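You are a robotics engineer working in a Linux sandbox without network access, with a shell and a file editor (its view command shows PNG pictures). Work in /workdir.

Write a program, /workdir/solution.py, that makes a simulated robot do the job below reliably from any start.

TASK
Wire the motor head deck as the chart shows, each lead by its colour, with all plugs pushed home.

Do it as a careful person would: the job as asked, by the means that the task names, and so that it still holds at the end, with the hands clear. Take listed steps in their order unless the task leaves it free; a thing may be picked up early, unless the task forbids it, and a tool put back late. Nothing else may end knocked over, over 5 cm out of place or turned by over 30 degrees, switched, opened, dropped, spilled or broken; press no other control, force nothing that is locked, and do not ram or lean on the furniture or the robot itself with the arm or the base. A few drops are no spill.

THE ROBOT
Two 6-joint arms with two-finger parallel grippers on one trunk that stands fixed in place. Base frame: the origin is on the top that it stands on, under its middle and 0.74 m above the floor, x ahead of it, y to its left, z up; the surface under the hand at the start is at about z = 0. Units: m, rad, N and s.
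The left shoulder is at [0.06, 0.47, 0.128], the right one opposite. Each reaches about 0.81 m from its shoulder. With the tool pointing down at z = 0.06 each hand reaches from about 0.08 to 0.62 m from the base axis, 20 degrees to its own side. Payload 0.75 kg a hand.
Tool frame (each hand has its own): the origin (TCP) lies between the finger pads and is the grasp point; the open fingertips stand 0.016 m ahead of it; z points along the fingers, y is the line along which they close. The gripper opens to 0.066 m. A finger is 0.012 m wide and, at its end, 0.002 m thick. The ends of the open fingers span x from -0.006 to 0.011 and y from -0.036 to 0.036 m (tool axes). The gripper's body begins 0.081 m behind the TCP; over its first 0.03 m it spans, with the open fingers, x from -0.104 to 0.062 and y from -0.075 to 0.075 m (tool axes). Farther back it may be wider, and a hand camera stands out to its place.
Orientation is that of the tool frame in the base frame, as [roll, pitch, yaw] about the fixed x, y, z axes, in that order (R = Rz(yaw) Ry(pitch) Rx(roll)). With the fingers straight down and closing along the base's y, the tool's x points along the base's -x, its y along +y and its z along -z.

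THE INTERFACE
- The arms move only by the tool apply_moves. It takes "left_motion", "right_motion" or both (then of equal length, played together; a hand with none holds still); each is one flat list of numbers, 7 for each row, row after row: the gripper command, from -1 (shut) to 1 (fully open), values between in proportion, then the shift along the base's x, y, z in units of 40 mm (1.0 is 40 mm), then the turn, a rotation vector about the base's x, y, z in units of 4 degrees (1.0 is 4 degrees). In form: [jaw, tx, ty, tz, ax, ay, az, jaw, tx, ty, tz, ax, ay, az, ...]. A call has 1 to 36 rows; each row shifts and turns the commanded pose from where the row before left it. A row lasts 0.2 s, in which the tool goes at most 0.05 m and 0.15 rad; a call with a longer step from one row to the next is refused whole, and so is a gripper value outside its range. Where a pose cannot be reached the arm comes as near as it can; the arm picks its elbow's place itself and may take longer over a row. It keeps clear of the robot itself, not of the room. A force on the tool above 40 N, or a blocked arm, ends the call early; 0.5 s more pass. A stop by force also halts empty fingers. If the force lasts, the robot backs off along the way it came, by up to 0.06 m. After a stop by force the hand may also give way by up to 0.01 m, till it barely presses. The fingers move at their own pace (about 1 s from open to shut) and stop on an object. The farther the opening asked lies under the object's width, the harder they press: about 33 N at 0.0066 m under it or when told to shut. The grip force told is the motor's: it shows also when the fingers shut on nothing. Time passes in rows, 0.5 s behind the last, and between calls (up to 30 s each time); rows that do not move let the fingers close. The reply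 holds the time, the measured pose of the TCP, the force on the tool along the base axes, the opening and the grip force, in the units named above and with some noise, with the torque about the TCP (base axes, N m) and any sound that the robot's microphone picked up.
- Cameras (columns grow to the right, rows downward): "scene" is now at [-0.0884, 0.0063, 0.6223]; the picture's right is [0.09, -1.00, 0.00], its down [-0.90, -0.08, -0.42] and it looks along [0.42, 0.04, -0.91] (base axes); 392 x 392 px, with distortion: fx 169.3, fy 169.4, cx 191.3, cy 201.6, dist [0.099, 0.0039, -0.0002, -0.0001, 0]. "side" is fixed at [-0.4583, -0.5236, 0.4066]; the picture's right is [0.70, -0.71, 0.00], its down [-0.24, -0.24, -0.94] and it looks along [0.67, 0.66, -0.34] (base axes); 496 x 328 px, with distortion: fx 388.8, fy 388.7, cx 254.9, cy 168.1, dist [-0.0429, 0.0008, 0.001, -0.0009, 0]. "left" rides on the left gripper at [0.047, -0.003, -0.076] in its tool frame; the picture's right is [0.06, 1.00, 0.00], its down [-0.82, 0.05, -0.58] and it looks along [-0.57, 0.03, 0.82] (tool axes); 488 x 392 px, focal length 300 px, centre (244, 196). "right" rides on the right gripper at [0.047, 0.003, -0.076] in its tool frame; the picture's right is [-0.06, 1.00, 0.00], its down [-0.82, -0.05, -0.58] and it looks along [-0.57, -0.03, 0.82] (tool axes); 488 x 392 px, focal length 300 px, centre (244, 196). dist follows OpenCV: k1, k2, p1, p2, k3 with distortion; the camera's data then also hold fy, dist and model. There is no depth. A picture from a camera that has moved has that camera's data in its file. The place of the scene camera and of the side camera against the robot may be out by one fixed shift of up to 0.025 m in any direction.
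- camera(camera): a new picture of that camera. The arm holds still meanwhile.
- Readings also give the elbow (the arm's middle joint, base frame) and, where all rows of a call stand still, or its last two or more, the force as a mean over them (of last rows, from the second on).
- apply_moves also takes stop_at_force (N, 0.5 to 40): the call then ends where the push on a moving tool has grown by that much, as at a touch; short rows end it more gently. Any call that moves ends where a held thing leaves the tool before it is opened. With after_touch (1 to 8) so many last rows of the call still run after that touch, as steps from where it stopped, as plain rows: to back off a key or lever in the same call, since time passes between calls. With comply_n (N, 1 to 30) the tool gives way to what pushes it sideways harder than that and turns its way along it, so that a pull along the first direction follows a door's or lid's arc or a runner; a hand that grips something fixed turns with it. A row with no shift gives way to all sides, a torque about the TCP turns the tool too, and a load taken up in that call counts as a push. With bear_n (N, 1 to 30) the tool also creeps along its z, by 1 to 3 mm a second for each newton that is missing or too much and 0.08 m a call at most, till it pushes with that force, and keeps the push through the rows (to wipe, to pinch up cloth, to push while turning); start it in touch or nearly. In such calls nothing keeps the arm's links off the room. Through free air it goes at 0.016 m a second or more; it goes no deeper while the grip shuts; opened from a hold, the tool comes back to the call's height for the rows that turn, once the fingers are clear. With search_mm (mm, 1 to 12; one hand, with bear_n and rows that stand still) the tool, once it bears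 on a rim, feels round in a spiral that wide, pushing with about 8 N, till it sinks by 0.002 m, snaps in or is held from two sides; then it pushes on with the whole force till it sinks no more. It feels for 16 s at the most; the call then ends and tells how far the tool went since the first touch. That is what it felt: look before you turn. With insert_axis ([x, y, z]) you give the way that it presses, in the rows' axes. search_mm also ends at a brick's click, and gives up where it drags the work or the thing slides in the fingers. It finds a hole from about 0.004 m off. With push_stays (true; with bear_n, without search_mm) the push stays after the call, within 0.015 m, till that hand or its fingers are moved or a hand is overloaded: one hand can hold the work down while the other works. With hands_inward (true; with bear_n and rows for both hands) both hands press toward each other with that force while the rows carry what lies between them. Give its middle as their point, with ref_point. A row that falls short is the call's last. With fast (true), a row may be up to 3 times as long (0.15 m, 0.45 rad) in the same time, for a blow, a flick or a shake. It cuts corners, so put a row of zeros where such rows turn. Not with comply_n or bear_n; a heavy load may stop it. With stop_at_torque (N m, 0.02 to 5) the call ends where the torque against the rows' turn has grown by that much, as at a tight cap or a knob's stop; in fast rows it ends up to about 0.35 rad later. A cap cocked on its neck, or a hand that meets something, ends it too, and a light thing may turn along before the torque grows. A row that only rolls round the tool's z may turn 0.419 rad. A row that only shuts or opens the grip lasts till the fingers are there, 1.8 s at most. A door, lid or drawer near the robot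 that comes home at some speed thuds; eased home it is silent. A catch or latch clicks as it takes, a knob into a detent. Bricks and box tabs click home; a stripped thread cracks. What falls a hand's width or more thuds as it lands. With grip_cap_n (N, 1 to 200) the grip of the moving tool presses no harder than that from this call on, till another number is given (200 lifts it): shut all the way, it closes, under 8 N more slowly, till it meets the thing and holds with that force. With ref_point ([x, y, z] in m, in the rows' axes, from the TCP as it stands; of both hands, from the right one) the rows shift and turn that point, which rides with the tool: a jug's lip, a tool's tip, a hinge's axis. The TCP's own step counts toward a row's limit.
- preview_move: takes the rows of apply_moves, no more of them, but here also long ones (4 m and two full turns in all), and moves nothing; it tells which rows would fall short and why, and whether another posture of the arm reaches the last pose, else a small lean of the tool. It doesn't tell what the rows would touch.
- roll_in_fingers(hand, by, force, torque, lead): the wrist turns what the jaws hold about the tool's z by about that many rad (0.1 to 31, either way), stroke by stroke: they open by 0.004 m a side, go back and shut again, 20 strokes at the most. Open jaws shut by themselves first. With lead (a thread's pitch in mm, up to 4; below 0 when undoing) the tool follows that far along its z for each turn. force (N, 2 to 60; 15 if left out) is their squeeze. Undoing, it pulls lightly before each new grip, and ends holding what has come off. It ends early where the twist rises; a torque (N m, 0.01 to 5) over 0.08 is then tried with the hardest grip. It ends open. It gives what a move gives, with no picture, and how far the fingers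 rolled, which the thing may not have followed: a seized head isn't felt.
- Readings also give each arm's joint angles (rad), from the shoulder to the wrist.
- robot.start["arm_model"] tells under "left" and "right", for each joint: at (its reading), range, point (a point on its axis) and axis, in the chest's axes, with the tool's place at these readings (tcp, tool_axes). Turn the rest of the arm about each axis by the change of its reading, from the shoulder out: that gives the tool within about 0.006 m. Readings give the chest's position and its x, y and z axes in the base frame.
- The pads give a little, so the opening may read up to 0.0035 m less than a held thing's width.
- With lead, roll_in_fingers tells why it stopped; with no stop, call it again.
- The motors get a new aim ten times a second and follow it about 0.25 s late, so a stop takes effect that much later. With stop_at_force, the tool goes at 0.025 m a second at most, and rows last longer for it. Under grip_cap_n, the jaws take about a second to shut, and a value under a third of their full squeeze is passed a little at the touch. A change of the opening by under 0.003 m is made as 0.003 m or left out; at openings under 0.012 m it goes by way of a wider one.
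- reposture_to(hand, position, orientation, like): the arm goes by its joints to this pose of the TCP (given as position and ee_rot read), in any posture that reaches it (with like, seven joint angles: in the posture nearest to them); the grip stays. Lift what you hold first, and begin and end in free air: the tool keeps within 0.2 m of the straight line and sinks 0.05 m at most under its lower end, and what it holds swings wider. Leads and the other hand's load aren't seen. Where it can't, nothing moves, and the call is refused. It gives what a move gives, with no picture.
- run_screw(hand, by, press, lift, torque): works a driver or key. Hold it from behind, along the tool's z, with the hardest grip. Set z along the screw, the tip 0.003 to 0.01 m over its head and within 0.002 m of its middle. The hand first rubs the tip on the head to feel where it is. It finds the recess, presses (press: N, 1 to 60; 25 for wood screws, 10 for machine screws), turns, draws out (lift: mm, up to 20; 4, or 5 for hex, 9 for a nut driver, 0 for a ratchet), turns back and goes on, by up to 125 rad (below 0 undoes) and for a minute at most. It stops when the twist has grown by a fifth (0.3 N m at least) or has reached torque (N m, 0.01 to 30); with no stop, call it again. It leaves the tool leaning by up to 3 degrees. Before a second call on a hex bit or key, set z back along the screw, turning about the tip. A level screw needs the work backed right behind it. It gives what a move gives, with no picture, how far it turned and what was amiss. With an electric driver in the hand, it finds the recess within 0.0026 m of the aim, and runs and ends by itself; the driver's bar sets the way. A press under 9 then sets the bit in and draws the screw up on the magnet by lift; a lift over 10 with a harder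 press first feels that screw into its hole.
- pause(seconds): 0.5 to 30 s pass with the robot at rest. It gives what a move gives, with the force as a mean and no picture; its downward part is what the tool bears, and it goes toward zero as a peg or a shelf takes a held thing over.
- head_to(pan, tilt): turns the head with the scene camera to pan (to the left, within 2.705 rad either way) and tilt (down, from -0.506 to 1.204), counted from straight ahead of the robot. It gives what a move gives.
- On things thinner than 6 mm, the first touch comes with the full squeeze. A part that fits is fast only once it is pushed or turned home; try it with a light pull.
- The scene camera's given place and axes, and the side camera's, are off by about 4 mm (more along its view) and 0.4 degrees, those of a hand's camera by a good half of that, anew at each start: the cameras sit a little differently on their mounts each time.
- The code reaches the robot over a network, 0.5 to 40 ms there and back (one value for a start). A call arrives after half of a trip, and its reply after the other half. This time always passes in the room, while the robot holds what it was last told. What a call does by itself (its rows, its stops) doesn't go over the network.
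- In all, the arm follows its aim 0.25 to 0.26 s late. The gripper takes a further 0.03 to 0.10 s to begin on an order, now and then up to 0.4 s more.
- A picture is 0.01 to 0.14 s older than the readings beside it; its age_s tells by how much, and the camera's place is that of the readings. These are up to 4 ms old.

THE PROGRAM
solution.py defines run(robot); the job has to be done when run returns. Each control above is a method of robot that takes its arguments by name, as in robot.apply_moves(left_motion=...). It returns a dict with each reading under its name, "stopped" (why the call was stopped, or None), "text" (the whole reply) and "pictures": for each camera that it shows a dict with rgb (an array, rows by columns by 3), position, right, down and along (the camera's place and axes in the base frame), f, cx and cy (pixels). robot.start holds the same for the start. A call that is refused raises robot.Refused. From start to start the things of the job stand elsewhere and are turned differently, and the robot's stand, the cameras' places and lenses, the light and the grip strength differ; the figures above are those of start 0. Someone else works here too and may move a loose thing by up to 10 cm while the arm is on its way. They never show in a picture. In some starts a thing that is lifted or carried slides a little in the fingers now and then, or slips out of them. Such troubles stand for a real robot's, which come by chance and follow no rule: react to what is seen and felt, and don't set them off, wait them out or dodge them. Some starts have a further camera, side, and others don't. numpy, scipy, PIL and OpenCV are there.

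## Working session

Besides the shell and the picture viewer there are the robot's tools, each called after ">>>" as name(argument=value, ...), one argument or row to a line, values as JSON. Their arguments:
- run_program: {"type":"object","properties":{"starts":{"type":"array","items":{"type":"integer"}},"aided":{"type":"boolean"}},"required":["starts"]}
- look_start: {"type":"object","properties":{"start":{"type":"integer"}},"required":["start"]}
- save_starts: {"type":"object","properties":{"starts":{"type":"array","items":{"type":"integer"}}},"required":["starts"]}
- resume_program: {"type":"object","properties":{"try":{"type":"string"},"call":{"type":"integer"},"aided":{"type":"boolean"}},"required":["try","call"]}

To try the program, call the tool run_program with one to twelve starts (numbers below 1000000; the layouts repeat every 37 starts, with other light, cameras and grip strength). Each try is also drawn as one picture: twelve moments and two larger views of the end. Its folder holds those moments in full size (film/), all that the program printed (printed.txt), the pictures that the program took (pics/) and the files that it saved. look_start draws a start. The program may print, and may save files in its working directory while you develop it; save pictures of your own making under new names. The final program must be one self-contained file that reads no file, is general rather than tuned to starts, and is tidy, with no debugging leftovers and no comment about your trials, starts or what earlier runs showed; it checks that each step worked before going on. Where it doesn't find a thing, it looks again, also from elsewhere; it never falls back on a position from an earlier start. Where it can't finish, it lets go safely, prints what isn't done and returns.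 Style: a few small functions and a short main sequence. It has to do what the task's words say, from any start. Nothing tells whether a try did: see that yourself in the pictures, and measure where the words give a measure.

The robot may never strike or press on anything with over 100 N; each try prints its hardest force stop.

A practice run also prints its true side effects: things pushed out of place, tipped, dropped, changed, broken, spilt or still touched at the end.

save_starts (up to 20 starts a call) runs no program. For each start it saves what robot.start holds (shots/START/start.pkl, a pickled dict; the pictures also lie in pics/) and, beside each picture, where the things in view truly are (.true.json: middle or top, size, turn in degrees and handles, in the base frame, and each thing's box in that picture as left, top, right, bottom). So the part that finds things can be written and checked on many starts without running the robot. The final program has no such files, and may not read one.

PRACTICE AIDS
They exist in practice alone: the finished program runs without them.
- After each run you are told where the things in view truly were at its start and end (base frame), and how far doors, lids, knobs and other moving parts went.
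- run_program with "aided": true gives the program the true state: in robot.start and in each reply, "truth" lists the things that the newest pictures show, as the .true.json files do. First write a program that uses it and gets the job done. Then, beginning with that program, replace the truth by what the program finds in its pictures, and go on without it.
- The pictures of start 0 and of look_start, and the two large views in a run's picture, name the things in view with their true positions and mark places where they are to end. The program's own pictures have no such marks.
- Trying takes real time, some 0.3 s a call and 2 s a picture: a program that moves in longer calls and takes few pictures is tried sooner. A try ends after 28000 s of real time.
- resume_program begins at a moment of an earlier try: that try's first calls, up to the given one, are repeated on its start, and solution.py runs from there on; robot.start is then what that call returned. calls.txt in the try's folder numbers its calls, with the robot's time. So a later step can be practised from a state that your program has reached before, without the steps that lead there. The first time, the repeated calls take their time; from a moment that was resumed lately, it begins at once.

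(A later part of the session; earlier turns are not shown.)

```bash
cd /workdir && cat src/c_deck.py src/d_cal.py src/d_room.py
```

```text
# ---------------------------------------------------------------- the deck

DISC_RADIUS, DISC_TOP = 0.148, 0.0142
BLOCKS = {"MAINS": np.array([[-60.4, 22.9, 0], [-22.9, 121.7, 40.3]]) * MM,
          "MOTOR": np.array([[11.2, 6.4, 0], [49.2, 106.4, 54.3]]) * MM,
          "SWITCH": np.array([[-120.3, -35.1, 0], [-82.9, 36.3, 44.4]]) * MM,
          "BOARD": np.array([[-51.9, -109.0, 0], [35.2, -33.8, 40.4]]) * MM}
MOTOR_BODY = np.array([[45, -5, 0], [120, 70, 70]]) * MM
SOCKETS = {f"{block} {name}": np.r_[BLOCKS[block][:, :2].mean(0) + np.array([x, y]) * MM, BLOCKS[block][1, 2]]
           for block, name, x, y in [("MAINS", "L", 0, 32), ("MAINS", "N", 0, 0), ("MAINS", "E", 0, -32),
                                     ("MOTOR", "E", 0, 32), ("MOTOR", "A", 0, 0), ("MOTOR", "B", 0, -32),
                                     ("SWITCH", "IN", 0, 17), ("SWITCH", "OUT", 0, -17), ("BOARD", "A", 23, 17),
                                     ("BOARD", "B", 23, -17), ("BOARD", "L", -23, 17), ("BOARD", "N", -23, -17)]}
CORNERS = np.array([[x, y, top] for (x0, y0, _), (x1, y1, top) in BLOCKS.values() for x, y in ((x0, y0), (x1, y1))])
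OPEN_FINGERS = [np.array([(0, 158), (140, 116), (156, 120), (160, 166), (80, 392), (0, 392)]),
                np.array([(488, 158), (346, 116), (330, 120), (326, 166), (400, 392), (488, 392)])]
RED, GREEN, LIGHT, DARK, RING = range(5)


def sample(image, pixels, how=cv2.INTER_LINEAR):
    return cv2.remap(image, pixels[..., 0].astype("f4"), pixels[..., 1].astype("f4"), how, borderValue=0)


def deck_edges():
    """Points on the deck's edges, each with its direction, its kind of contrast and the normals of its two faces."""
    edges = []
    for block, kind in (("SWITCH", RED), ("BOARD", GREEN), ("MAINS", LIGHT)):
        (x0, y0, _), (x1, y1, top) = BLOCKS[block]
        corners, normals = np.array([(x0, y0, 0), (x1, y0, 0), (x1, y1, 0), (x0, y1, 0)]), [-Y, X, Y, -X]
        for i in range(4):
            a, b, high, low = corners[i], corners[(i + 1) % 4], top * Z, DISC_TOP * Z
            for start, end, face, count in ((a + high, b + high, Z, 12), (b + low, a + low, -Z, 6), (b + high, b + low, normals[(i + 1) % 4], 4)):
                edges += [(start + (end - start) * (k + 0.5) / count, end - start, kind, face, normals[i]) for k in range(count)]
    edges += [(level(a) * DISC_RADIUS + DISC_TOP * Z, level(a + np.pi / 2), DARK, Z, level(a)) for a in np.arange(90) * 4 * DEG]
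    for name, place in SOCKETS.items():
        radius, kind = (2.2 * MM, DARK) if name.startswith("MAINS") else (2.6 * MM, RING)
        edges += [(place + level(a) * radius, level(a + np.pi / 2), kind, Z, -Z) for a in np.arange(8) * 45 * DEG]
    points, along, kinds, face, other = map(np.array, zip(*edges))
    return points, along / np.linalg.norm(along, axis=1)[:, None], kinds, face, other


EDGES = deck_edges()


def hidden(points, eye):
    """Which points of the deck its blocks hide from the eye."""
    covered = np.zeros(len(points), bool)
    for low, high in [*BLOCKS.values(), MOTOR_BODY]:
        a, b = (low + MM - points) / (eye - points + 1e-9), (high - MM - points) / (eye - points + 1e-9)
        covered |= np.maximum(np.minimum(a, b).max(1), 0) < np.maximum(a, b).min(1)
    return covered


def outline(view, camera):
    """The deck's outline points that this camera pose (deck axes) shows: points, kinds, pixels and inward normals."""
    points, along, kinds, face, other = EDGES
    to_eye = camera[:3, 3] - points
    front = (face * to_eye).sum(1) > 0
    keep = (front != ((other * to_eye).sum(1) > 0)) & (to_eye @ camera[:3, 2] < -0.03) & ~hidden(points, camera[:3, 3])
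    pixels = view.project(points[keep], camera)
    tangent = view.project((points + along * MM)[keep], camera) - pixels
    tangent *= np.where(front[keep], 1, -1)[:, None] / (np.linalg.norm(tangent, axis=1)[:, None] + 1e-9)
    return points[keep], kinds[keep], pixels, tangent[:, ::-1] * [1, -1]


def contrasts(rgb):
    r, g, b = cv2.split(rgb.astype("f4"))
    light = np.log((r + g + b) / 3 + 25)
    return [2 * (r - g) / (r + g + 40), 3 * (g - r) / (r + g + 40), 0.8 * light, -0.8 * light, 1.5 * light]


def free_part(view, fingers=OPEN_FINGERS):
    free = cv2.fillPoly(np.ones(view.rgb.shape[:2], "f4"), fingers, 0)
    return cv2.erode(free, np.ones((5, 5)), borderValue=0)


def nudged(pose, step):
    return frame(turn(step[:3]) @ pose[:3, :3], pose[:3, 3] + step[3:])


def coarse_cameras(view, camera, layers, free):
    """Camera poses near the given one, at which the deck's outline lies best on the picture's edges."""
    slopes = [[cv2.Sobel(cv2.GaussianBlur(layer, (0, 0), 2.5), -1, *way, scale=1.5) * free for way in ((1, 0), (0, 1))] for layer in layers[:RING]]
    shifts, found = np.array(list(itertools.product(range(-48, 49, 4), repeat=2))), []
    for roll, ahead in itertools.product(np.arange(-6, 7, 3) * DEG, (-0.01, 0, 0.01)):
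        trial = camera @ frame(turn(roll * Z), ahead * Z)
        _, kinds, pixels, normals = outline(view, trial)
        score = np.zeros(len(shifts))
        for kind in set(kinds) - {RING}:
            at, normal = pixels[kinds == kind, None] + shifts, normals[kinds == kind]
            score += np.tanh(sample(slopes[kind][0], at) * normal[:, :1] + sample(slopes[kind][1], at) * normal[:, 1:]).sum(0)
        right, down = shifts[score.argmax()] / 330
        found.append((score.max(), trial @ frame(turn([down, -right, 0]))))
    return [pose for _, pose in sorted(found, key=lambda item: -item[0])[:3]]


def edge_offsets(layers, free, kinds, pixels, normals, spread):
    """How far along its normal each outline point finds its edge, and how clearly."""
    steps = np.arange(-3 * spread - 2, 3 * spread + 2.1, 0.5)
    at = pixels[:, None] + steps[:, None] * normals[:, None]
    strength = np.zeros(at.shape[:2])
    for kind in set(kinds):
        line = sample(layers[kind], at[kinds == kind])
        if kind != RING:
            strength[kinds == kind, 2:-2] = line[:, 4:] - line[:, :-4]
        elif spread <= 2:
            strength[kinds == kind, 3:-3] = line[:, 3:-3] - np.maximum(line[:, 6:], line[:, :-6])
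    strength = (np.maximum(strength, 0) * sample(free, at, cv2.INTER_NEAREST)) ** 4
    weight = strength / (0.15**4 + strength.max(1, keepdims=True)) * np.exp(-0.5 * (steps / spread) ** 2)
    total = weight.sum(1) + 1e-9
    return weight @ steps / total, total / (total + 0.5)


def fit_camera(view, camera, layers, free, doubt, spreads=(6, 4, 4, 3, 2, 2, 1.5, 1.5, 1, 1, 1)):
    """Pulls the camera's pose till the deck's outline lies on the edges; also gives how many points agree."""
    moved = np.zeros(6)
    for spread in spreads:
        points, kinds, pixels, normals = outline(view, camera)
        offsets, clear = edge_offsets(layers, free, kinds, pixels, normals, spread)
        slope = np.array([((view.project(points, nudged(camera, d)) - pixels) * normals).sum(1) for d in np.eye(6) * 1e-5]).T / 1e-5
        weight = 2 * clear / (spread**2 + (1.5 * offsets) ** 2)
        step = np.linalg.solve(slope.T * weight @ slope + np.diag(doubt**-2), slope.T * weight @ offsets - moved / doubt**2)
        camera, moved = nudged(camera, step), moved + step
    return (clear / (1 + 2 * offsets**2)).sum(), camera


def track_deck(view, deck):
    """The camera's pose in the deck's axes, from an open hand's picture, and how many outline points agree."""
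    layers, free = contrasts(view.rgb), free_part(view)
    sharp = [cv2.GaussianBlur(layer, (0, 0), 0.7) for layer in layers]
    starts = coarse_cameras(view, np.linalg.inv(deck) @ view.pose, layers, free)
    return max((fit_camera(view, start, sharp, free, np.repeat([0.07, 0.012], 3)) for start in starts), key=lambda fit: fit[0])


def patches(view, mask):
    """Middle and area, on the level of the blocks' tops, of each solid patch of the mask."""
    size = 2 * int(0.005 * view.focal / view.pose[2, 3] + 0.5) + 1
    mask = cv2.morphologyEx(cv2.morphologyEx(mask.astype("u1"), cv2.MORPH_OPEN, np.ones((2, 2))), cv2.MORPH_CLOSE, np.ones((3, 3)))
    found = []
    for contour in cv2.findContours(cv2.morphologyEx(mask, cv2.MORPH_OPEN, np.ones((size, size))), cv2.RETR_EXTERNAL, cv2.CHAIN_APPROX_NONE)[0]:
        moments = cv2.moments(cv2.convexHull(view.on_level(contour[:, 0], 0.035)[:, :2].astype("f4")))
        if moments["m00"] > 5e-4:
            found.append((np.array([moments["m10"], moments["m01"], 0]) / moments["m00"], moments["m00"]))
    return found


def rough_deck(view):
    """The deck's pose from its red and its green block, or None."""
    red, green = contrasts(cv2.GaussianBlur(view.rgb, (0, 0), 0.7))[:2]
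    switch, board = (BLOCKS[name].mean(0) * [1, 1, 0] for name in ("SWITCH", "BOARD"))
    best, deck = 12, None
    for (a, area_a), (b, area_b) in itertools.product(patches(view, red > 0.55), patches(view, (green > 0.3) & (view.rgb[..., 1] > view.rgb[..., 2]))):
        misfit = ((np.linalg.norm(b - a) - np.linalg.norm(board - switch)) / 0.01) ** 2 + (np.log([area_a / 0.0028, area_b / 0.0065]) ** 2).sum() / 0.15
        if misfit < best and np.linalg.norm(a) < 0.6:
            axes = turn((np.arctan2(*(b - a)[1::-1]) - np.arctan2(*(board - switch)[1::-1])) * Z)
            best, deck = misfit, frame(axes, (a + b) / 2 - axes @ (switch + board) / 2)
    return deck


# ---------------------------------------------------------------- calibration

def looking_pose(arm, eye, target, heading):
    """The tool's pose that points its camera from the eye at the target, drawn toward the shoulder till it is in reach."""
    for back in np.arange(0, 0.4, 0.02):
        place = eye + unit((SHOULDER * [1, arm.side, 1] - eye) * [1, 1, 0]) * back
        along = unit(target - place)
        right = unit(np.cross(along, level(heading)))
        pose = frame(np.c_[right, np.cross(along, right), along], place) @ np.linalg.inv(arm.mount())
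        if arm.reaches(pose):
            return pose
    raise Trouble("no place to look from")


def park(arm):
    arm.move(hand_pose(np.pi - arm.side * 45 * DEG, 0, np.array([0.22, 0.36 * arm.side, 0.24])))


def adjust(arms, deck, sightings):
    """Fits the arms' joint and camera errors and the deck's pose to all sightings of the deck."""
    doubt = np.r_[np.array([2, 2, 2, 4, 3, 4, 0.25, 0.25, 0.25]) * DEG, np.array([2, 2, 3]) * MM]

    def misfit(x):
        pose, rows = frame(turn(x[2] * Z), [x[0], x[1], 0]), [x[3:] / np.tile(doubt, len(arms))]
        for arm, view, camera in sightings:
            errors = x[3:].reshape(-1, 12)[arms.index(arm)]
            eye = arm.tool(view.q, errors) @ np.linalg.inv(chain(view.q, arm.side)[0]) @ view.given @ frame(turn(errors[6:9]), errors[9:])
            gap = carry(np.linalg.inv(eye) @ pose, CORNERS) - carry(np.linalg.inv(camera), CORNERS)
            rows.append((gap / [1.5 * MM, 1.5 * MM, 2 * MM]).ravel())
        return np.concatenate(rows)

    start = np.r_[deck[:2, 3], turn_of(deck[:3, :3])[2], np.ravel([arm.errors for arm in arms])]
    x = least_squares(misfit, start, loss="soft_l1", f_scale=2, x_scale=0.01, ftol=1e-4).x
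    for arm, errors in zip(arms, x[3:].reshape(-1, 12)):
        arm.errors = errors
    return frame(turn(x[2] * Z), [x[0], x[1], 0])


def find_deck(robot):
    for pan, tilt in ((0, 1.1), (0.3, 1.2), (-0.3, 1.2), (0, 0.8)):
        robot.head_to(pan=pan, tilt=tilt)
        deck = rough_deck(View(robot.camera(camera="scene")["pictures"]["scene"]))
        if deck is not None:
            return deck
    raise Trouble("the deck was not found")


def calibrate(arms, deck):
    """Each hand looks at the deck from several sides, which tells where the deck and the hands truly are."""
    sightings = []
    for arm in arms:
        seen = 0
        for swing, aside, height in ((90, 0.05, 0.3), (90, 0.17, 0.2), (135, 0.1, 0.24), (180, 0.06, 0.25), (45, 0.03, 0.24), (0, 0.13, 0.22), (-45, 0.08, 0.25), (-80, 0.08, 0.24)):
            heading, middle = np.pi - arm.side * swing * DEG, deck[:3, 3] + [-0.02, 0, 0.03]
            eye = np.maximum(middle + level(heading) * aside + height * Z, [0.1, -1, 0])
            arm.move(looking_pose(arm, eye, middle - level(heading) * 0.02, heading))
            view = arm.look()
            guesses = [deck] if seen else [deck, rough_deck(view)]
            agree, camera = max((track_deck(view, guess) for guess in guesses if guess is not None), key=lambda fit: fit[0])
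            note("calib", arm.name, round(agree), ((view.pose @ np.linalg.inv(camera))[:3, 3] - deck[:3, 3]) / MM)
            if agree > 70:
                sightings.append((arm, view, camera))
                deck, seen = adjust(arms, deck, sightings), seen + 1
        park(arm)
        if seen < 4:
            raise Trouble(f"the {arm.name} hand did not see the deck")
    return deck


# ---------------------------------------------------------------- room for the hands

PIN, BODY, CONE, THICK = np.array([14, 24, 9, 11]) * MM
CLAMPS = np.radians([60, -60, 140, -140])
HAND = np.array([[x, side * y, z] for side in (-1, 0, 1) for x, y, z in (
    (-0.104, 0.035, -0.105), (-0.104, 0.035, -0.16), (-0.06, 0.04, -0.081), (0.062, 0.04, -0.081), (0.075, 0.04, -0.11),
    (-0.03, 0.075, -0.081), (0.03, 0.075, -0.081), (0.025, 0.03, -0.045), (-0.025, 0.03, -0.045))])


class Deck:
    """The deck where it stands, and which of its sockets have been filled."""

    def __init__(self, pose):
        self.pose, self.middle, self.filled = pose, pose[:3, 3], {}
        self.sockets = {name: carry(pose, place) for name, place in SOCKETS.items()}

    def local(self, places):
        return carry(np.linalg.inv(self.pose), places)

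    def rim(self, angle, beyond=0.0):
        return carry(self.pose, level(angle) * (DISC_RADIUS + beyond))

    def covers(self, places, margin=0.0):
        """Which places lie over the disc or over one of its clamps."""
        local = self.local(places)
        over = np.hypot(local[..., 0], local[..., 1]) < DISC_RADIUS + margin
        for angle in CLAMPS:
            over |= (abs(local @ level(angle) - DISC_RADIUS) < 0.02 + margin) & (abs(local @ level(angle + np.pi / 2)) < 0.011 + margin)
        return over

    def headroom(self, pose):
        """How far the hand's body stays above the bench, the wired deck, the chart behind it and the robot's own parts."""
        places = carry(pose, HAND)
        x, y, z = self.local(places).T
        tops = [self.covers(places, 0.005) * 0.025, (abs(y) < 0.34) * np.clip(2 * (x - 0.125), 0, 0.26),
                (np.hypot(places[:, 0] + 0.14 * z, places[:, 1]) < 0.05) * 0.6,
                (np.hypot(places[:, 0] - SHOULDER[0], abs(places[:, 1]) - SHOULDER[1]) < 0.085) * 0.2]
        for (x0, y0, _), (x1, y1, top) in [*BLOCKS.values(), MOTOR_BODY]:
            tops.append(((x0 - 0.005 < x) & (x < x1 + 0.005) & (y0 - 0.005 < y) & (y < y1 + 0.005)) * (top + BODY))
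        return (z - np.max(tops, axis=0)).min()

    def suits(self, arm, *poses):
        return all(arm.reaches(pose) and self.headroom(pose) > 0.002 for pose in poses)


def rise(arm, height):
    pose = arm.tool()
    if pose[2, 3] < height - 0.003:
        arm.move(shifted(pose, (height - pose[2, 3]) * Z))


def travel(arm, pose, height):
    """Up to that height, over and down to the pose."""
    arm.move(*(shifted(end, (height - end[2, 3]) * Z) for end in (arm.tool(), pose) if end[2, 3] < height - 0.005), pose)


def make_way(arms, arm):
    for other in arms:
        if other is not arm and other.side * other.tool()[1, 3] < 0.3:
            rise(other, 0.18)
            park(other)
```

```bash
cd /workdir && cat src/e_see.py
```

```text
# ---------------------------------------------------------------- seeing the leads

PAD, GRIP = np.array([-0.001, 0, 0.01]), 0.032
# Red over green, blue over green, and green, as logarithms relative to the bench top; then the spread of each.
TINTS = {"brown": [0.38, -0.11, -0.95, 0.16, 0.16, 0.5], "black": [-0.02, 0.1, -1.55, 0.14, 0.16, 0.5],
         "blue": [-0.45, 0.8, -0.85, 0.3, 0.28, 0.7], "green": [-0.8, -0.55, -0.5, 0.3, 0.35, 0.7],
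         "red": [1.1, 0.08, -1.25, 0.3, 0.25, 0.7], "white": [-0.06, 0.22, 0.12, 0.12, 0.11, 0.35]}
BARE, ROUGHLY_BARE = [0, 0, -0.1, 0.09, 0.09, 0.45], [0, 0, 0, 0.21, 0.3, 0.8]
# Half the width along the length.
PLUG_SHAPE = [-BODY / 2 - CONE, -BODY / 2, 1e-5 - BODY / 2, BODY / 2, BODY / 2 + 1e-5], [2 * MM, 3.9 * MM, THICK / 2, THICK / 2, -MM]
CORD_SHAPE = [0], [1.8 * MM]


def tints(rgb):
    r, g, b = cv2.split(np.log(cv2.GaussianBlur(rgb.astype("f4"), (0, 0), 0.6) + 12))
    return np.dstack([r - g, b - g, g])


def bench_tint(seen):
    return np.median(seen[seen[..., 2] >= np.median(seen[..., 2])], axis=0)


def likeness(relative, tint):
    return np.exp(-0.5 * (((relative - tint[:3]) / tint[3:]) ** 2).sum(-1)).astype("f4")


def flat_grid(along, across, cell):
    x, y = np.meshgrid(np.arange(-along, along + cell / 2, cell), np.arange(-across, across + cell / 2, cell))
    return np.dstack([x, y, 0 * x])


class BenchView:
    """An open hand's picture of the bench: where the bench shows, and what lies on it."""

    def __init__(self, view, deck):
        self.view, seen = view, tints(view.rgb)
        pixels = np.indices(seen.shape[1::-1]).T.reshape(-1, 2)
        floor = view.on_level(pixels, 0)
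        x, y, _ = deck.local(floor).T
        covered = deck.covers(floor, MM) | deck.covers(view.on_level(pixels, DISC_TOP), MM)
        self.shown = free_part(view) * ~covered.reshape(seen.shape[:2])
        relative = seen - bench_tint(seen[self.shown > 0] if self.shown.any() else seen)
        self.bare = likeness(relative, BARE)
        before_chart = ((x < 0.17) | (abs(y) > 0.33)).reshape(seen.shape[:2])
        self.like = {colour: likeness(relative, tint) * self.shown * before_chart for colour, tint in TINTS.items()}
        self.middle = view.on_level([view.centre], THICK / 2)[0]

    def at(self, image, pose, along, across, cell=MM):
        return sample(image, self.view.project(carry(pose, flat_grid(along, across, cell))))

    def clutter(self, pose, along, across, but=None):
        """How much of this patch is covered, but for the lead of that colour; what the picture does not show counts a little."""
        free = self.bare if but is None else self.bare + cv2.dilate(self.like[but], np.ones((5, 5)))
        return np.where(self.at(self.shown, pose, along, across) > 0.5, self.at(free, pose, along, across) < 0.2, 0.1).mean()

    def match(self, colour, shape, length, centre, reach, headings, cell):
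        """Scores and poses of the shape wherever it fits near the centre, the best first."""
        x, y, _ = np.moveaxis(flat_grid(length, 0.012, cell), 2, 0)
        mask, found = np.clip((np.interp(x, *shape) - abs(y)) / cell + 0.5, 0, 1).astype("f4"), []
        for heading in headings:
            pose = frame(turn(heading * Z), centre)
            patch = self.at(self.like[colour], pose, reach + length, reach + 0.012, cell)
            grain = (np.indices(patch.shape).sum(0) % 2 * 0.16).astype("f4")
            scores = cv2.matchTemplate(patch + grain, mask, cv2.TM_CCOEFF_NORMED)
            peaks = (scores > 0.5) & (scores == cv2.dilate(scores, np.ones((9, 9))))
            found += [(score, pose @ frame(origin=middle)) for score, middle in zip(scores[peaks], flat_grid(reach, reach, cell)[peaks])]
        return sorted((fit for fit in found if self.at(self.shown, fit[1], 0.016, 0.008, 0.008).all()), key=lambda fit: -fit[0])

    def plugs(self, colour, centre=None, reach=0.21):
        """The score and the pose, with x toward the pin, of each plug of this colour that lies near the centre."""
        plugs = []
        for _, pose in self.match(colour, PLUG_SHAPE, 0.03, self.middle if centre is None else centre, reach, np.arange(24) * 15 * DEG, 1.5 * MM):
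            if len(plugs) < 4 and all(np.any(abs(carry(np.linalg.inv(other), pose[:3, 3])) > [0.025, 0.009, 1]) for _, other in plugs):
                headings = heading_of(pose) + np.arange(-10, 11, 2) * DEG
                plugs += self.match(colour, PLUG_SHAPE, 0.03, pose[:3, 3], 3 * MM, np.r_[headings, headings + np.pi], 0.5 * MM)[:1]
        return [plug for plug in plugs if plug[0] > 0.68]

    def cords(self, colour, centre=None, reach=0.21):
        """The same for straight stretches of its cord."""
        centre = (self.middle if centre is None else centre) * [1, 1, 0] + 2 * MM * Z
        return self.match(colour, CORD_SHAPE, 0.015, centre, reach, np.arange(24) * 15 * DEG, MM)


def see_hole(view, place):
    """How clearly the picture shows a socket's hole near this place, and where."""
    radius = np.linalg.norm(flat_grid(3 * MM, 3 * MM, 0.2 * MM), axis=2) / MM
    ring = np.interp(radius, [1.7, 2.3, 2.8, 3.1], [-1, 1, 1, 0]).astype("f4")
    patch = sample(np.log(view.rgb.min(2).astype("f4") + 30), view.project(place + flat_grid(7 * MM, 7 * MM, 0.2 * MM)))
    scores = np.nan_to_num(cv2.matchTemplate(patch, ring, cv2.TM_CCOEFF_NORMED, mask=(radius < 3).astype("f4")), posinf=0)
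    return scores.max(), place + flat_grid(4 * MM, 4 * MM, 0.2 * MM).reshape(-1, 3)[scores.argmax()]


def held_pose(slant, tilt=0.0):
    """Pose in the tool's axes of a well-gripped plug's tip, x along the plug, when it slants from the fingers toward the camera."""
    axes = turn(tilt * X) @ turn((slant - np.pi / 2) * Y) @ np.diag([1, -1, -1])
    return frame(axes, PAD + axes[:, 0] * GRIP)


def slant_of(held):
    return np.arctan2(held[0, 0], held[2, 0])


def held_outline(half):
    """Weighted points on a held plug's silhouette, measured from its tip: its right, left, upper and lower edges in the picture."""
    def line(start, end, count, weight):
        return np.c_[np.linspace(start, end, count) * MM, np.full(count, weight / count)]

    right, left = (np.r_[line((-15.5, half * s, 4), (-17.5, half * s, 4), 3, 0.4), line((-6, 1.65 * s, 0), (-2, 1.65 * s, 0), 3, 0.6),
                         line((-42, 3.2 * s, 0), (-46.3, 2.5 * s, 0), 5, 0.7)] for s in (-1, 1))
    upper = np.r_[line((-14.3, -4, 5.2), (-14.3, -2.6, 5.2), 3, 0.75), line((-14.3, 4, 5.2), (-14.3, 2.6, 5.2), 3, 0.75),
                  line((-0.3, -0.5, 1.2), (-0.3, 0.5, 1.2), 3, 1.2)]
    lower = np.r_[line((-38.3, -4.8, -3.5), (-38.3, 4.8, -3.5), 2, 0.8), line((-46.8, -2.1, -1.3), (-46.8, 2.1, -1.3), 2, 0.6)]
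    return right, left, upper, lower


def silhouette_maps(views):
    """How clearly an edge runs through each pixel with bare bench to its right, left, above and below, in the pictures that show most of it."""
    seen = np.array([tints(view.rgb) for view in views])
    bare = likeness(seen - bench_tint(seen[:, 30:115, 190:300]), ROUGHLY_BARE)
    barest = cv2.GaussianBlur(bare.transpose(1, 2, 0), (0, 0), 1).argmax(2)
    share = cv2.GaussianBlur(np.eye(len(views), dtype="f4")[barest], (0, 0), 1.5).transpose(2, 0, 1)
    smooth, maps = cv2.GaussianBlur(sum(view.rgb * part[..., None] for view, part in zip(views, share)), (0, 0), 0.7), []
    for right, down in ((1, 0), (-1, 0), (0, -1), (0, 1)):
        slope = np.linalg.norm(cv2.Sobel(smooth, -1, abs(right), abs(down), scale=0.125), axis=2)
        peak = cv2.dilate(slope, np.ones((1 + 6 * abs(down), 1 + 6 * abs(right))))
        maps.append(slope / (peak + 5) * np.roll((bare * share).sum(0), (-3 * down, -3 * right), (0, 1)))
    return maps


def see_held(views, camera, width):
    """How well a plug's silhouette fits between the fingers in these pictures, and its pose there."""
    def search(maps, near, usual, cell, reach):
        middle, axes = carry(near, -PIN * X), usual[:3, :3]
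        ray = unit(middle - camera[:3, 3])
        steps = np.stack(np.meshgrid(*(np.arange(-n, n + 1) for n in reach)), -1).reshape(-1, 3) * cell * MM
        tips, facing = middle + steps @ [unit(np.cross(Y, ray)), Y, ray] + PIN * axes[:, 0], [1, 1, np.clip(4 * ray @ axes[:, 0], -1, 1)]
        score = sum(sample(edges, views[0].project(tips[:, None] + (part[:, :3] * facing) @ axes.T, camera)) @ part[:, 3] for edges, part in zip(maps, outline))
        score -= (((tips - usual[:3, 3]) @ axes / [0.01, 0.008, 0.006] + [0.15, 0, 0]) ** 2).sum(1)
        return score.max(), frame(axes, tips[score.argmax()])

    sharp, outline = silhouette_maps(views), held_outline(5.4 if width < 0.011 else 6.4)
    soft = [cv2.GaussianBlur(edges, (0, 0), 1.3) * 1.5 for edges in sharp]
    rough = sorted((search(soft, usual, usual, (0.7, 0.7, 2), (14, 4, 4)) for usual in map(held_pose, np.arange(4, 110, 5) * DEG)), key=lambda fit: -fit[0])
    return max((search(sharp, held, held_pose(slant_of(held) + more * DEG, tilt * DEG), (0.25, 0.25, 0.8), (3, 3, 3))
                for _, held in rough[:3] for more in (-3, -1.5, 0, 1.5, 3) for tilt in (-4, -2, 0, 2, 4)), key=lambda fit: fit[0])
```

```bash
cd /workdir && cat src/f_pick.py
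```

```text
# ---------------------------------------------------------------- taking up a plug

class Lead:
    """A lead, the two sockets that it joins, and where it was seen last."""
    SLACK = 0.16

    def __init__(self, colour, sockets, deck):
        self.colour, self.sockets, self.place, self.misses = colour, sockets, None, 0
        self.length = np.linalg.norm(deck.sockets[sockets[0]] - deck.sockets[sockets[1]]) + self.SLACK


def survey(arm, deck, place):
    """Looks down on the bench at that place."""
    arm.opening = OPEN
    travel(arm, looking_pose(arm, place * [1, 1, 0] + [-0.03, 0, 0.28], place * [1, 1, 0] + 0.02 * X, np.pi), 0.17)
    view = arm.look()
    keep(view=view.pose, tool=view.tool, tag="survey")
    return BenchView(view, deck)


def search_places(deck, arm):
    near = deck.middle[1] + 0.19 * arm.side
    return [np.array([x, y, 0]) for x, y in ((0.33, near), (0.1, near - 0.03 * arm.side), (0.12, 0.28 * arm.side), (0.27, 0.33 * arm.side), (0.28, 0.46 * arm.side), (0.42, 0.36 * arm.side))]


def find_leads(arms, deck, leads):
    """Notes where each lead's plugs lie."""
    best = {}
    for arm in arms:
        make_way(arms, arm)
        for place in search_places(deck, arm):
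            bench = survey(arm, deck, place)
            for lead in leads:
                for score, plug in bench.plugs(lead.colour):
                    if score > best.get(lead, 0):
                        best[lead], lead.place = score, carry(plug, -0.03 * X)


def pick_pose(arm, deck, plug, leans=(30, 22, 15, 8, 0, -10)):
    """The hand's pose with its fingertips on the bench on both sides of the lying plug, or None."""
    fingertips = np.array([[x, y, 0.016] for x in (-0.006, 0.006) for y in (-0.013, 0.013)])
    for twist, lean in itertools.product((0, 7, -7, 14, -14), leans):
        pose = hand_pose(heading_of(plug) + twist * DEG, lean * DEG, carry(plug, (PIN + BODY / 2 - GRIP) * X), PAD)
        pose[2, 3] -= carry(pose, fingertips)[:, 2].min()
        free = not deck.covers(carry(pose, np.r_[fingertips, fingertips * [1.5, 1.2, 0]]), 2 * MM).any()
        if free and deck.suits(arm, pose, shifted(pose, 0.07 * Z)) and arm.clears_itself(*(shifted(pose, up * Z) for up in (0.15, 0.07, 0))):
            return pose


def crowding(bench, plug):
    return max(bench.clutter(plug @ frame(origin=[-0.006, y, 0]), 0.009, 0.003) for y in (-0.012, 0.012))


def find_loose(arm, deck, lead, benches, finder):
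    """The pose of a plug or a stretch of cord that the hand can take, from the first of these pictures that shows one, or None."""
    for bench in benches:
        found = sorted(finder(bench, lead.colour)[:60], key=lambda fit: crowding(bench, fit[1]) - fit[0])
        note("survey", lead.colour, [(round(float(s), 2), (deck.local(p[:3, 3])[:2] / MM).round().tolist(), round(heading_of(p) / DEG), round(float(crowding(bench, p)), 2)) for s, p in found[:3]])
        for _, pose in found[lead.misses % 2:] + found[:1]:
            if crowding(bench, pose) < 0.5 and pick_pose(arm, deck, pose) is not None:
                return pose


def close_in(arm, deck, lead, thing, finder):
    """Looks at the lying thing from close by till the hand hovers right over it; gives its pose and the pose to grip it in."""
    pose = pick_pose(arm, deck, thing)
    for _ in range(3):
        if pose is None:
            break
        travel(arm, shifted(pose, 0.07 * Z), 0.15 if np.linalg.norm((arm.tool() - pose)[:2, 3]) > 0.05 else 0)
        view = arm.look()
        keep(view=view.pose, tool=view.tool, tag="hover", colour=lead.colour)
        near = finder(BenchView(view, deck), lead.colour, thing[:3, 3], 0.03)
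        if not near:
            raise Trouble("it is no longer where it was")
        before, thing = thing, min(near, key=lambda fit: np.linalg.norm((fit[1] - thing)[:3] @ [0.05, 0, 0, 10]) - fit[0])[1]
        note(lead.colour, "hover", round(near[0][0], 2), (thing - before)[:2, 3] / MM, round(heading_of(thing) / DEG))
        pose = pick_pose(arm, deck, thing)
        if pose is not None and thing[:3, 0] @ before[:3, 0] > 0.95 and np.linalg.norm((thing - before)[:3, 3]) < 0.015:
            return thing, pose
    raise Trouble("the hand could not get over it")


def pinch(arm, pose, thinnest, thickest):
    """Sets the fingertips down at the pose and shuts them on a thing of that thickness."""
    arm.opening = 0.021
    arm.settle(shifted(pose, 0.02 * Z), PAD, 1.5 * MM)
    arm.press([pose], -2 * Z, PAD, step=0.01)
    note("down", (arm.tool() - pose)[:3, 3] / MM @ pose[:3, :3], "lean", round(np.arcsin(pose[2, 0]) / DEG))
    if arm.tool()[2, 3] > pose[2, 3] + 0.005:
        raise Trouble("the fingers met something beside it")
    arm.grip(0, 3)
    note("width", arm.width / MM)
    if not thinnest < arm.width < thickest:
        arm.grip(0.021)
        raise Trouble("the fingers did not get it alone")


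def take(arm, deck, lead, plug):
    """Grips the lying plug and lifts it; gives its pose in the hand."""
    plug, pose = close_in(arm, deck, lead, plug, BenchView.plugs)
    pinch(arm, pose, 0.0085, 0.013)
    held = np.linalg.inv(arm.tool()) @ plug @ frame(origin=(PIN + BODY / 2) * X)
    rise(arm, 0.045)
    return frame(held_pose(slant_of(held))[:3, :3], held[:3, 3] * [1, 0, 1])


def shift_lead(arm, deck, lead, cord, spot):
    """Draws a lead whose plugs cannot be taken to a free spot, by its cord."""
    pinch(arm, close_in(arm, deck, lead, cord, BenchView.cords)[1], 0.001, 0.006)
    pose = arm.tool()
    way = (spot - pose[:3, 3]) * [1, 1, 0]
    arm.move(shifted(pose, 0.08 * Z), shifted(pose, way + 0.08 * Z))
    lead.place = spot


def check_grip(arm):
    if arm.width < 0.008:
        raise Trouble("the plug slipped out of the fingers")


# ---------------------------------------------------------------- standing a plug up in the fingers

def swing_poses(deck, held, slant, angle):
    """The hand's poses that keep the pin's tip at the foot of the rim while the plug turns in the fingers to that slant."""
    foot, pad, now = deck.rim(angle, MM) + 0.002 * Z, carry(held, -GRIP * X), slant_of(held)
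    return [hand_pose(heading_of(deck.pose) + angle + np.pi, (25 * DEG - b) / 3, foot, pad + GRIP * np.array([np.sin(b), 0, np.cos(b)]))
            for b in np.linspace(now, slant, int(abs(now - slant) / (7 * DEG)) + 2)]


class Lane:
    """The free bench on one side of the deck: angles at which the hand can work at the rim, and a spot for a lead's loose end."""

    def __init__(self, arm, deck, lead, socket):
        def cost(angle, beyond, along, across, pull):
            patch = frame(deck.pose[:3, :3] @ turn(angle * Z), deck.rim(angle, beyond))
            return self.bench.clutter(patch, along, across, lead.colour) + pull * np.linalg.norm((patch[:3, 3] - deck.sockets[socket])[:2])

        self.bench = survey(arm, deck, deck.middle + [0, 0.21 * arm.side, 0])
        angles = np.radians([*range(72, 130, 7), 152, 160, 170]) * arm.side
        self.angles = sorted((angle for angle in angles if deck.suits(arm, *swing_poses(deck, held_pose(80 * DEG), 25 * DEG, angle))),
                             key=lambda angle: cost(angle, 0.022, 0.018, 0.01, 3))
        spots = [(angle, beyond) for angle in np.radians(range(75, 135, 5)) * arm.side for beyond in (0.08, 0.1, 0.12)
                 if np.linalg.norm((deck.rim(angle, beyond) - arm.shoulder)[:2]) > 0.21]
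        self.spot = deck.rim(*min(spots, key=lambda spot: cost(*spot, 0.04, 0.03, 1)))
        note("lane", np.degrees(self.angles[:3]), deck.local(self.spot)[:2] / MM)


def turn_upright(arm, deck, held, slant, angle):
    """With a light grip, sets the pin against the deck's rim and swings the hand over it."""
    swing, inward = swing_poses(deck, held, slant, angle), unit(deck.middle - deck.rim(angle))
    start = shifted(swing[0], 0.002 * Z - 0.007 * inward)
    travel(arm, shifted(start, 0.025 * Z - 0.005 * inward), 0.08)
    arm.settle(start, held[:3, 3], 1.5 * MM, 2)
    arm.play(rest=1, grip_cap_n=8)
    arm.press([swing[0], *swing], 3 * inward, held[:3, 3])
    note("swing", round(angle / DEG), (arm.tool() - swing[-1])[:3, 3] / MM @ turn(heading_of(swing[0]) * Z), arm.force)
    arm.press([shifted(swing[-1], -0.008 * inward)], 0 * Z, PAD, grip_cap_n=200)


def measure_held(arm, deck, angle):
    """Looks at the held plug against the bench beside the deck; gives its pose in the hand."""
    views, usual = [], held_pose(30 * DEG)[:3, 3]
    for aside, beyond in ((-3.5, 0.022), (3.5, 0.04), (-7, 0.055), (8, 0.02)):
        pose = hand_pose(heading_of(deck.pose) + angle + np.pi, 0, deck.rim(angle + aside * DEG, beyond) + 0.035 * Z, usual)
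        travel(arm, pose, 0.14 if np.linalg.norm((arm.tool() - pose)[:2, 3]) > 0.07 else 0)
        check_grip(arm)
        views.append(arm.look())
        keep(view=views[-1].pose, tool=arm.tool(), mount=arm.mount(), tag="pivoted", colour=arm.colour, n=len(views))
        if len(views) > 1:
            score, held = see_held(views, arm.mount(), arm.width)
            note("held", round(score, 1), "slant", round(slant_of(held) / DEG), "slid", (carry(held, -GRIP * X) - PAD) @ held[:3, :3] / MM, true_held(arm, held))
            if score > (5, 4.5, 3.4)[len(views) - 2]:
                return held
    raise Trouble("the plug was not made out in the fingers")


def socket_poses(arm, deck, socket, held):
    """The hand's poses that stand the held plug on the socket, those that face the shoulder first."""
    place = deck.sockets[socket]
    poses = [hand_pose(bearing(arm.shoulder - place) + aside * DEG, -slant_of(held), place, held[:3, 3]) for aside in sorted(range(-90, 91, 10), key=abs)]
    return [pose for pose in poses if deck.suits(arm, shifted(pose, -0.02 * Z), shifted(pose, 0.07 * Z))]


def best_slant(arm, deck, socket):
    for slant in np.arange(30, 56, 4) * DEG:
        if all(socket_poses(arm, deck, socket, held_pose(slant + change)) for change in (-5 * DEG, 2 * DEG)):
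            return slant
    raise Trouble(f"{socket} is out of the {arm.name} hand's reach")


def stand_up(arm, deck, socket, held, angles):
    """Turns the plug in the fingers till it can be stood on the socket; gives its pose in the hand."""
    slant = best_slant(arm, deck, socket)
    for attempt in range(4):
        if slant_of(held) < slant + 9 * DEG and socket_poses(arm, deck, socket, held):
            return held
        if not slant < slant_of(held) < 87 * DEG or attempt == 3:
            raise Trouble("the plug does not sit in the fingers as needed")
        turn_upright(arm, deck, held, slant, angles[attempt % len(angles)])
        held = measure_held(arm, deck, angles[attempt % len(angles)])
```

```bash
cd /workdir && cat src/g_plug.py dev/f6.py dev/log.py dev/opt.py build.sh
```

```text
# ---------------------------------------------------------------- carrying a plug to its socket

def gap(points, *line):
    """The least distance, seen from above, between the points and a line with corners."""
    along = np.concatenate([np.linspace(a, b, 40) for a, b in zip(line, line[1:])])
    return min((np.linalg.norm((along - point)[:, :2], axis=1).min() for point in points), default=1)


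def plan_route(arm, deck, socket, held, anchor, tried):
    """The hand's pose at the socket and a place to pass on the way, so that the cord trails clear of the empty sockets."""
    place, routes = deck.sockets[socket], []
    empty = [other for name, other in deck.sockets.items() if name not in {*deck.filled, socket}]
    for (rank, pose), bend in itertools.product(enumerate(socket_poses(arm, deck, socket, held)), (0, 0.04, -0.04)):
        via, loop = (place + anchor) / 2 + bend * unit(np.cross(Z, place - anchor)), place - 0.03 * level(heading_of(pose))
        if bend == 0 or deck.covers(anchor) and deck.suits(arm, shifted(pose, (via - place) * [1, 1, 0] + 0.05 * Z)):
            clear = min(gap(empty, place, loop, via, anchor), 0.025) + min(gap([place], loop, via), 0.022)
            again = sum(np.cos(heading_of(pose) - heading_of(other)) > 0.8 for other in tried)
            routes.append((clear - 0.0002 * rank - 0.03 * abs(bend) - 0.03 * again, pose, via))
    return max(routes, key=lambda route: route[0])[1:]


def raised_pose(arm, place, height, like):
    """The hand high over that place, tipped toward its shoulder, with its wrist rolled as in the other pose."""
    for lower, lean in itertools.product((0, 0.03, 0.06), (30, 45, 60)):
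        pose = hand_pose(bearing(arm.shoulder - place), -lean * DEG, np.r_[place[:2], height - lower], PAD)
        if arm.reaches(pose):
            return arm.tool(np.r_[arm.joints(pose)[:5], arm.joints(like)[5]])
    raise Trouble("the lead cannot be lifted high enough")


def lay_out(arm, deck, lead, pose, spot):
    """Lifts the lead till it hangs free, and lays its other plug down at the spot, pin outward, on the way to the pose."""
    outward, start = unit((spot - pose[:3, 3]) * [1, 1, 0]), arm.tool()[:3, 3]
    if deck.covers(start):
        arm.move(raised_pose(arm, start, lead.length + 0.11, pose), step=0.02)
    arm.move(raised_pose(arm, spot + 0.025 * outward, lead.length + 0.08, pose), step=0.025)
    arm.play(rest=5)
    keep_scene(arm, "hang")
    check_grip(arm)
    arm.move(raised_pose(arm, spot + 0.025 * outward, lead.length + 0.025, pose), raised_pose(arm, spot - 0.04 * outward, lead.length - 0.03, pose),
             shifted(pose, 0.05 * Z + 0.015 * outward), shifted(pose, 0.02 * Z), step=0.02)


def carry_over(arm, deck, socket, held, pose, via):
    """Carries a lead's second plug over the others to just above its socket."""
    place, height = deck.sockets[socket], 0.11
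    lifted = shifted(arm.tool(), (height - 0.01 - carry(arm.tool(), held[:3, 3])[2]) * Z)
    arm.move(lifted, *(shifted(pose, np.r_[stop[:2], height] - place) for stop in (via, place)), shifted(pose, 0.02 * Z))


# ---------------------------------------------------------------- plugging in and out

def depth(arm, deck, socket, tip):
    return deck.sockets[socket][2] - carry(arm.tool(), tip)[2]


def probe(arm, deck, socket, tip, pose):
    """Sets the pin down lightly from just above the pose; tells whether it sinks in."""
    arm.settle(shifted(pose, 0.004 * Z), tip, 0.6 * MM)
    axes = turn(heading_of(pose) * Z)
    text = [(carry(arm.tool(), tip) - carry(pose, tip)) @ axes / MM]
    for sunk, enough in ((0.003, 0.001), (0.007, 0.0045)):
        arm.press([shifted(pose, -sunk * Z)], 0 * Z, tip, step=0.0025)
        text += [(carry(arm.tool(), tip) - carry(pose, tip)) @ axes / MM, arm.force[2]]
        if depth(arm, deck, socket, tip) < enough:
            note("probe NO ", *text)
            return False
    note("probe YES", *text)
    return True


def feel_for_socket(arm, deck, socket, held, pose):
    """Looks for the hole and probes there till the pin goes in; gives the place of its tip in the hand, or None."""
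    tip, place = held[:3, 3], deck.sockets[socket]
    arm.move(shifted(pose, 0.012 * Z))
    view = arm.look()
    keep(view=view.pose, tool=view.tool, mount=view.mount, tag="over", colour=arm.colour, socket=socket, held=held)
    check_grip(arm)
    clear, hole = see_hole(view, place)
    note("over", socket, round(float(clear), 2), (hole - place)[:2] / MM, true_plug(arm, arm.colour))
    ray = unit(tip - arm.mount()[:3, 3])
    for count, aside in enumerate(((0, 0), (0, 0), (1.8, 0), (-1.8, 0), (0, 1.6), (0, -1.6), (3.6, 0), (-3.6, 0))):
        aim = (hole if clear > 0.6 else place) + turn(heading_of(pose) * Z)[:, :2] @ aside * MM
        if probe(arm, deck, socket, tip, shifted(pose, aim - carry(pose, tip))):
            return tip
        if count == 0:
            tip = tip + ray * np.clip(depth(arm, deck, socket, tip), -0.0025, 0.0025) / (pose[2, :3] @ ray)


def push_home(arm, deck, socket, tip):
    """Pushes straight down, harder and harder, till the plug has snapped in and is seated; tells whether it did."""
    home, push = shifted(arm.tool(), (depth(arm, deck, socket, tip) - PIN) * Z), -8 * Z
    for _ in range(8):
        if not arm.press([home], push, tip):
            break
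        note("push", push, (carry(arm.tool(), tip) - deck.sockets[socket]) / MM, arm.force)
        if arm.force[2] > (18 if "snap" in arm.heard else 35) or depth(arm, deck, socket, tip) > PIN + 0.006:
            break
        push = push + 0.5 * arm.force * [1, 1, 0] - min(7, 37 - arm.force[2]) * Z
    arm.press([arm.tool()], -2 * Z, tip)
    return "snap" in arm.heard


def clear_of(pose):
    """The way of the open fingers from a standing plug."""
    return shifted(pose, 0.025 * Z - 0.02 * pose[:3, 2]), shifted(pose, 0.06 * Z - 0.04 * pose[:3, 2])


def pull_out(arm, deck, socket, tip):
    """Pulls the held plug straight up, harder and harder, till it is free."""
    start = arm.tool()
    for pull in range(4, 36, 7):
        if depth(arm, deck, socket, tip) > 0.005:
            arm.press([shifted(start, 0.004 * Z)], pull * Z, tip)
    arm.press([shifted(start, 0.035 * Z)], 0 * Z, tip, step=0.02)
    arm.retrim()
    check_grip(arm)


def unplug(arm, deck, socket):
    """Takes a plug out of its socket again; gives its pose in the hand."""
    held = held_pose(best_slant(arm, deck, socket))
    before = deck.filled[socket]
    pose = shifted(max(socket_poses(arm, deck, socket, held), key=lambda pose: pose[:2, 0] @ before[:2, 0]), -PIN * Z)
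    near, far = clear_of(pose)
    arm.opening = 0.021
    travel(arm, far, 0.17)
    arm.settle(near, PAD)
    arm.press([pose], 0 * Z, PAD, step=0.01)
    arm.grip(0, 3)
    note("unplug", (arm.tool() - pose)[:3, 3] / MM, arm.width / MM)
    if not 0.0085 < arm.width < 0.013:
        arm.grip(0.021)
        arm.move(near, far)
        raise Trouble(f"the plug in {socket} could not be gripped")
    held[:3, 3] = carry(np.linalg.inv(arm.tool()), deck.sockets[socket] - PIN * Z) * [1, 0, 1]
    pull_out(arm, deck, socket, held[:3, 3])
    del deck.filled[socket]
    note("pulled", true_plug(arm, arm.colour))
    return held


def plug_in(arm, deck, lead, socket, held, lane):
    """Brings the held plug into the socket and lets go of it once it is home."""
    first, tried = [deck.sockets[name] for name in lead.sockets if name in deck.filled], []
    for attempt in range(4):
        if attempt:
            held = measure_held(arm, deck, lane.angles[0])
        held = stand_up(arm, deck, socket, held, lane.angles)
        pose, via = plan_route(arm, deck, socket, held, first[0] if first else lane.spot, tried)
        note("route", round(np.degrees(heading_of(pose) - bearing(arm.shoulder - deck.sockets[socket]) + np.pi) % 360 - 180), deck.local(via)[:2] / MM)
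        if first:
            carry_over(arm, deck, socket, held, pose, via)
        else:
            lay_out(arm, deck, lead, pose, lane.spot)
        lead.place, arm.heard = lane.spot, ""
        tip = feel_for_socket(arm, deck, socket, held, pose)
        home = tip is not None and push_home(arm, deck, socket, tip)
        keep_view(arm, "home" if home else "failed", colour=arm.colour, socket=socket, held=held)
        note("HOME" if home else "FAILED", true_plug(arm, arm.colour))
        if home:
            deck.filled[socket] = pose
            arm.grip(0.02)
            return arm.move(*clear_of(arm.tool()))
        pull_out(arm, deck, socket, held[:3, 3])
        tried.append(pose)
    raise Trouble(f"the plug did not go into {socket}")


def lay_down(arm, deck, spot):
    """Puts what the hand may hold on the bench at the spot, and lifts the hand."""
    if arm.opening == 0 and arm.width > 0.001:
        outward = unit(spot - deck.middle)
        pose = hand_pose(bearing(outward), 15 * DEG, spot - 0.02 * outward + 0.04 * Z)
        travel(arm, pose, 0.14 if deck.covers(arm.tool()[:3, 3]) else 0.08)
    arm.grip(0.025)
    rise(arm, 0.15)


def connect(arms, deck, lead):
    """Puts one more plug of this lead into a socket, or brings the lead to where that can be done."""
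    arm = arms[int(lead.place[1] < deck.middle[1])]
    arm.colour = lead.colour  # dev
    near, far = sorted(lead.sockets, key=lambda name: (name not in deck.filled, np.linalg.norm(deck.sockets[name] - deck.rim(100 * DEG * arm.side))))
    begun = near in deck.filled
    make_way(arms, arm)
    lane = Lane(arm, deck, lead, near)
    places = [lead.place, *sorted(search_places(deck, arm), key=lambda place: np.linalg.norm(place - lead.place))[:2 if begun else 6]]
    note("=====", lead.colour, far if begun else near, "misses", lead.misses)

    def benches():
        return itertools.chain([lane.bench], (survey(arm, deck, place) for place in places))

    plug = find_loose(arm, deck, lead, benches(), BenchView.plugs) if lead.misses % 3 < 2 else None
    try:
        if plug is not None:
            lead.place = carry(plug, -0.03 * X)
            plug_in(arm, deck, lead, far if begun else near, take(arm, deck, lead, plug), lane)
        elif begun:
            plug_in(arm, deck, lead, near, unplug(arm, deck, near), lane)
        elif (cord := find_loose(arm, deck, lead, benches(), BenchView.cords)) is not None:
            shift_lead(arm, deck, lead, cord, lane.spot)
        else:
            find_leads(arms, deck, [lead])
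        lead.misses = 0
    finally:
        lay_down(arm, deck, lane.spot)


def wire(arms, deck, lead):
    for _ in range(9):
        if not set(lead.sockets) <= set(deck.filled):
            try:
                connect(arms, deck, lead)
            except Trouble as trouble:
                note("TROUBLE", trouble)
                lead.misses += 1
WIRING={'brown':('MAINS L','SWITCH IN'),'black':('SWITCH OUT','BOARD L'),'blue':('MAINS N','BOARD N'),'green':('MAINS E','MOTOR E'),'red':('BOARD A','MOTOR A'),'white':('BOARD B','MOTOR B')}
COUNT=6
def main(robot):
    arms=[Arm(robot,'left',1),Arm(robot,'right',-1)]
    for arm in arms: park(arm)
    deck=Deck(calibrate(arms,find_deck(robot)))
    keep(deck=deck.pose,errors=[a.errors for a in arms])
    leads=[Lead(c,s,deck) for c,s in WIRING.items()]
    find_leads(arms,deck,leads)
    note({l.colour:None if l.place is None else (deck.local(l.place)[:2]/MM).round().tolist() for l in leads})
    leads=[l for l in leads if l.place is not None]
    for lead in sorted(leads,key=lambda l:np.linalg.norm((abs(deck.local(l.place))-[0,0.15,0])*[0.5,1,0]))[:COUNT]:
        wire(arms,deck,lead)
    for arm in arms[::-1]:
        make_way(arms,arm); arm.opening=OPEN
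        travel(arm,looking_pose(arm,deck.middle+[-0.05,0.03*arm.side,0.26],deck.middle+[0.0,0,0.04],np.pi),0.2); keep_view(arm,'final')
    park(arms[0])
    print('missing',set(SOCKETS)-set(deck.filled))
run=logged(main)


# ---- development only
import pickle, traceback, time
np.set_printoptions(precision=2, suppress=True, linewidth=200)
LOG = []
CLOCK = [0]
NOTES = open("notes.txt", "w") if __name__ != "offline" else __import__("sys").stdout
def note(*a):
    print("%6.1f #%d" % (CLOCK[0], sum(1 for l in LOG if 'call' in l)), *a, file=NOTES, flush=True)
def keep(**k):
    LOG.append(k)
class Logged:
    def __init__(s, robot):
        s.robot, s.start, s.Refused, s.truth = robot, robot.start, robot.Refused, robot.start.get("truth")
    def __getattr__(s, name):
        def call(**k):
            r = getattr(s.robot, name)(**k)
            CLOCK[0] = r.get("t", CLOCK[0])
            if "truth" in r: s.truth = r["truth"]
            q = {a: b for a, b in r.items() if a != "pictures"}
            q["pictures"] = {c: {a: (cv2.imencode(".png", b)[1] if a == "rgb" else b) for a, b in p.items()} for c, p in (r.get("pictures") or {}).items()}
            LOG.append(dict(call=name, args=k, reply=q))
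            if name == "apply_moves" and (r["stopped"] or "out of reach" in r["text"] or "heard" in r):
                note("   !", (r["stopped"] or "")[:110], [(a, b) for a, b in r.items() if "reach" in a or a == "heard"])
            return r
        return call
def logged(main):
    def run(robot):
        t = time.time()
        try:
            main(Logged(robot))
        except Exception:
            traceback.print_exc(file=__import__("sys").stdout)
        print("wall %.0f cpu %.0f" % (time.time() - t, time.process_time()))
        pickle.dump(LOG, open("log.pkl", "wb"))
    return run
def keep_view(arm, tag, **k):
    v = arm.look(); keep(view=v.pose, tag=tag, tool=arm.tool(), **k); return v
def true_plug(arm, colour):
    P=[t for t in (arm.robot.truth or []) if t['name']==colour+' bullet plug']
    if not P: return None
    t=min(P,key=lambda t:np.linalg.norm(t['centre']-arm.tool()[:3,3]))
    return (np.array(t['centre'])/MM).round(), t.get('yaw'), t.get('tilt')
def true_held(arm, held):
    t=true_plug(arm, arm.colour)
    if t is None or t[1] is None: return None
    return "true slant %.0f dz %.1f"%(t[2]-np.arcsin(arm.tool()[2,0])/DEG, carry(arm.tool()@held,-0.0235*X)[2]/MM-t[0][2])
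def keep_scene(arm, tag):
    if SCENES:
        arm.robot.camera(camera="side" if "side" in arm.robot.start["pictures"] else "scene"); keep(tag=tag, view=np.eye(4), colour=arm.colour)
SCENES = False
COUNT=2; SCENES=True
#!/bin/bash
# build.sh extra files...: core modules + extras -> solution.py
cd /workdir; cat src/[a-y]_*.py "$@" > solution.py; python3 -m py_compile solution.py
```

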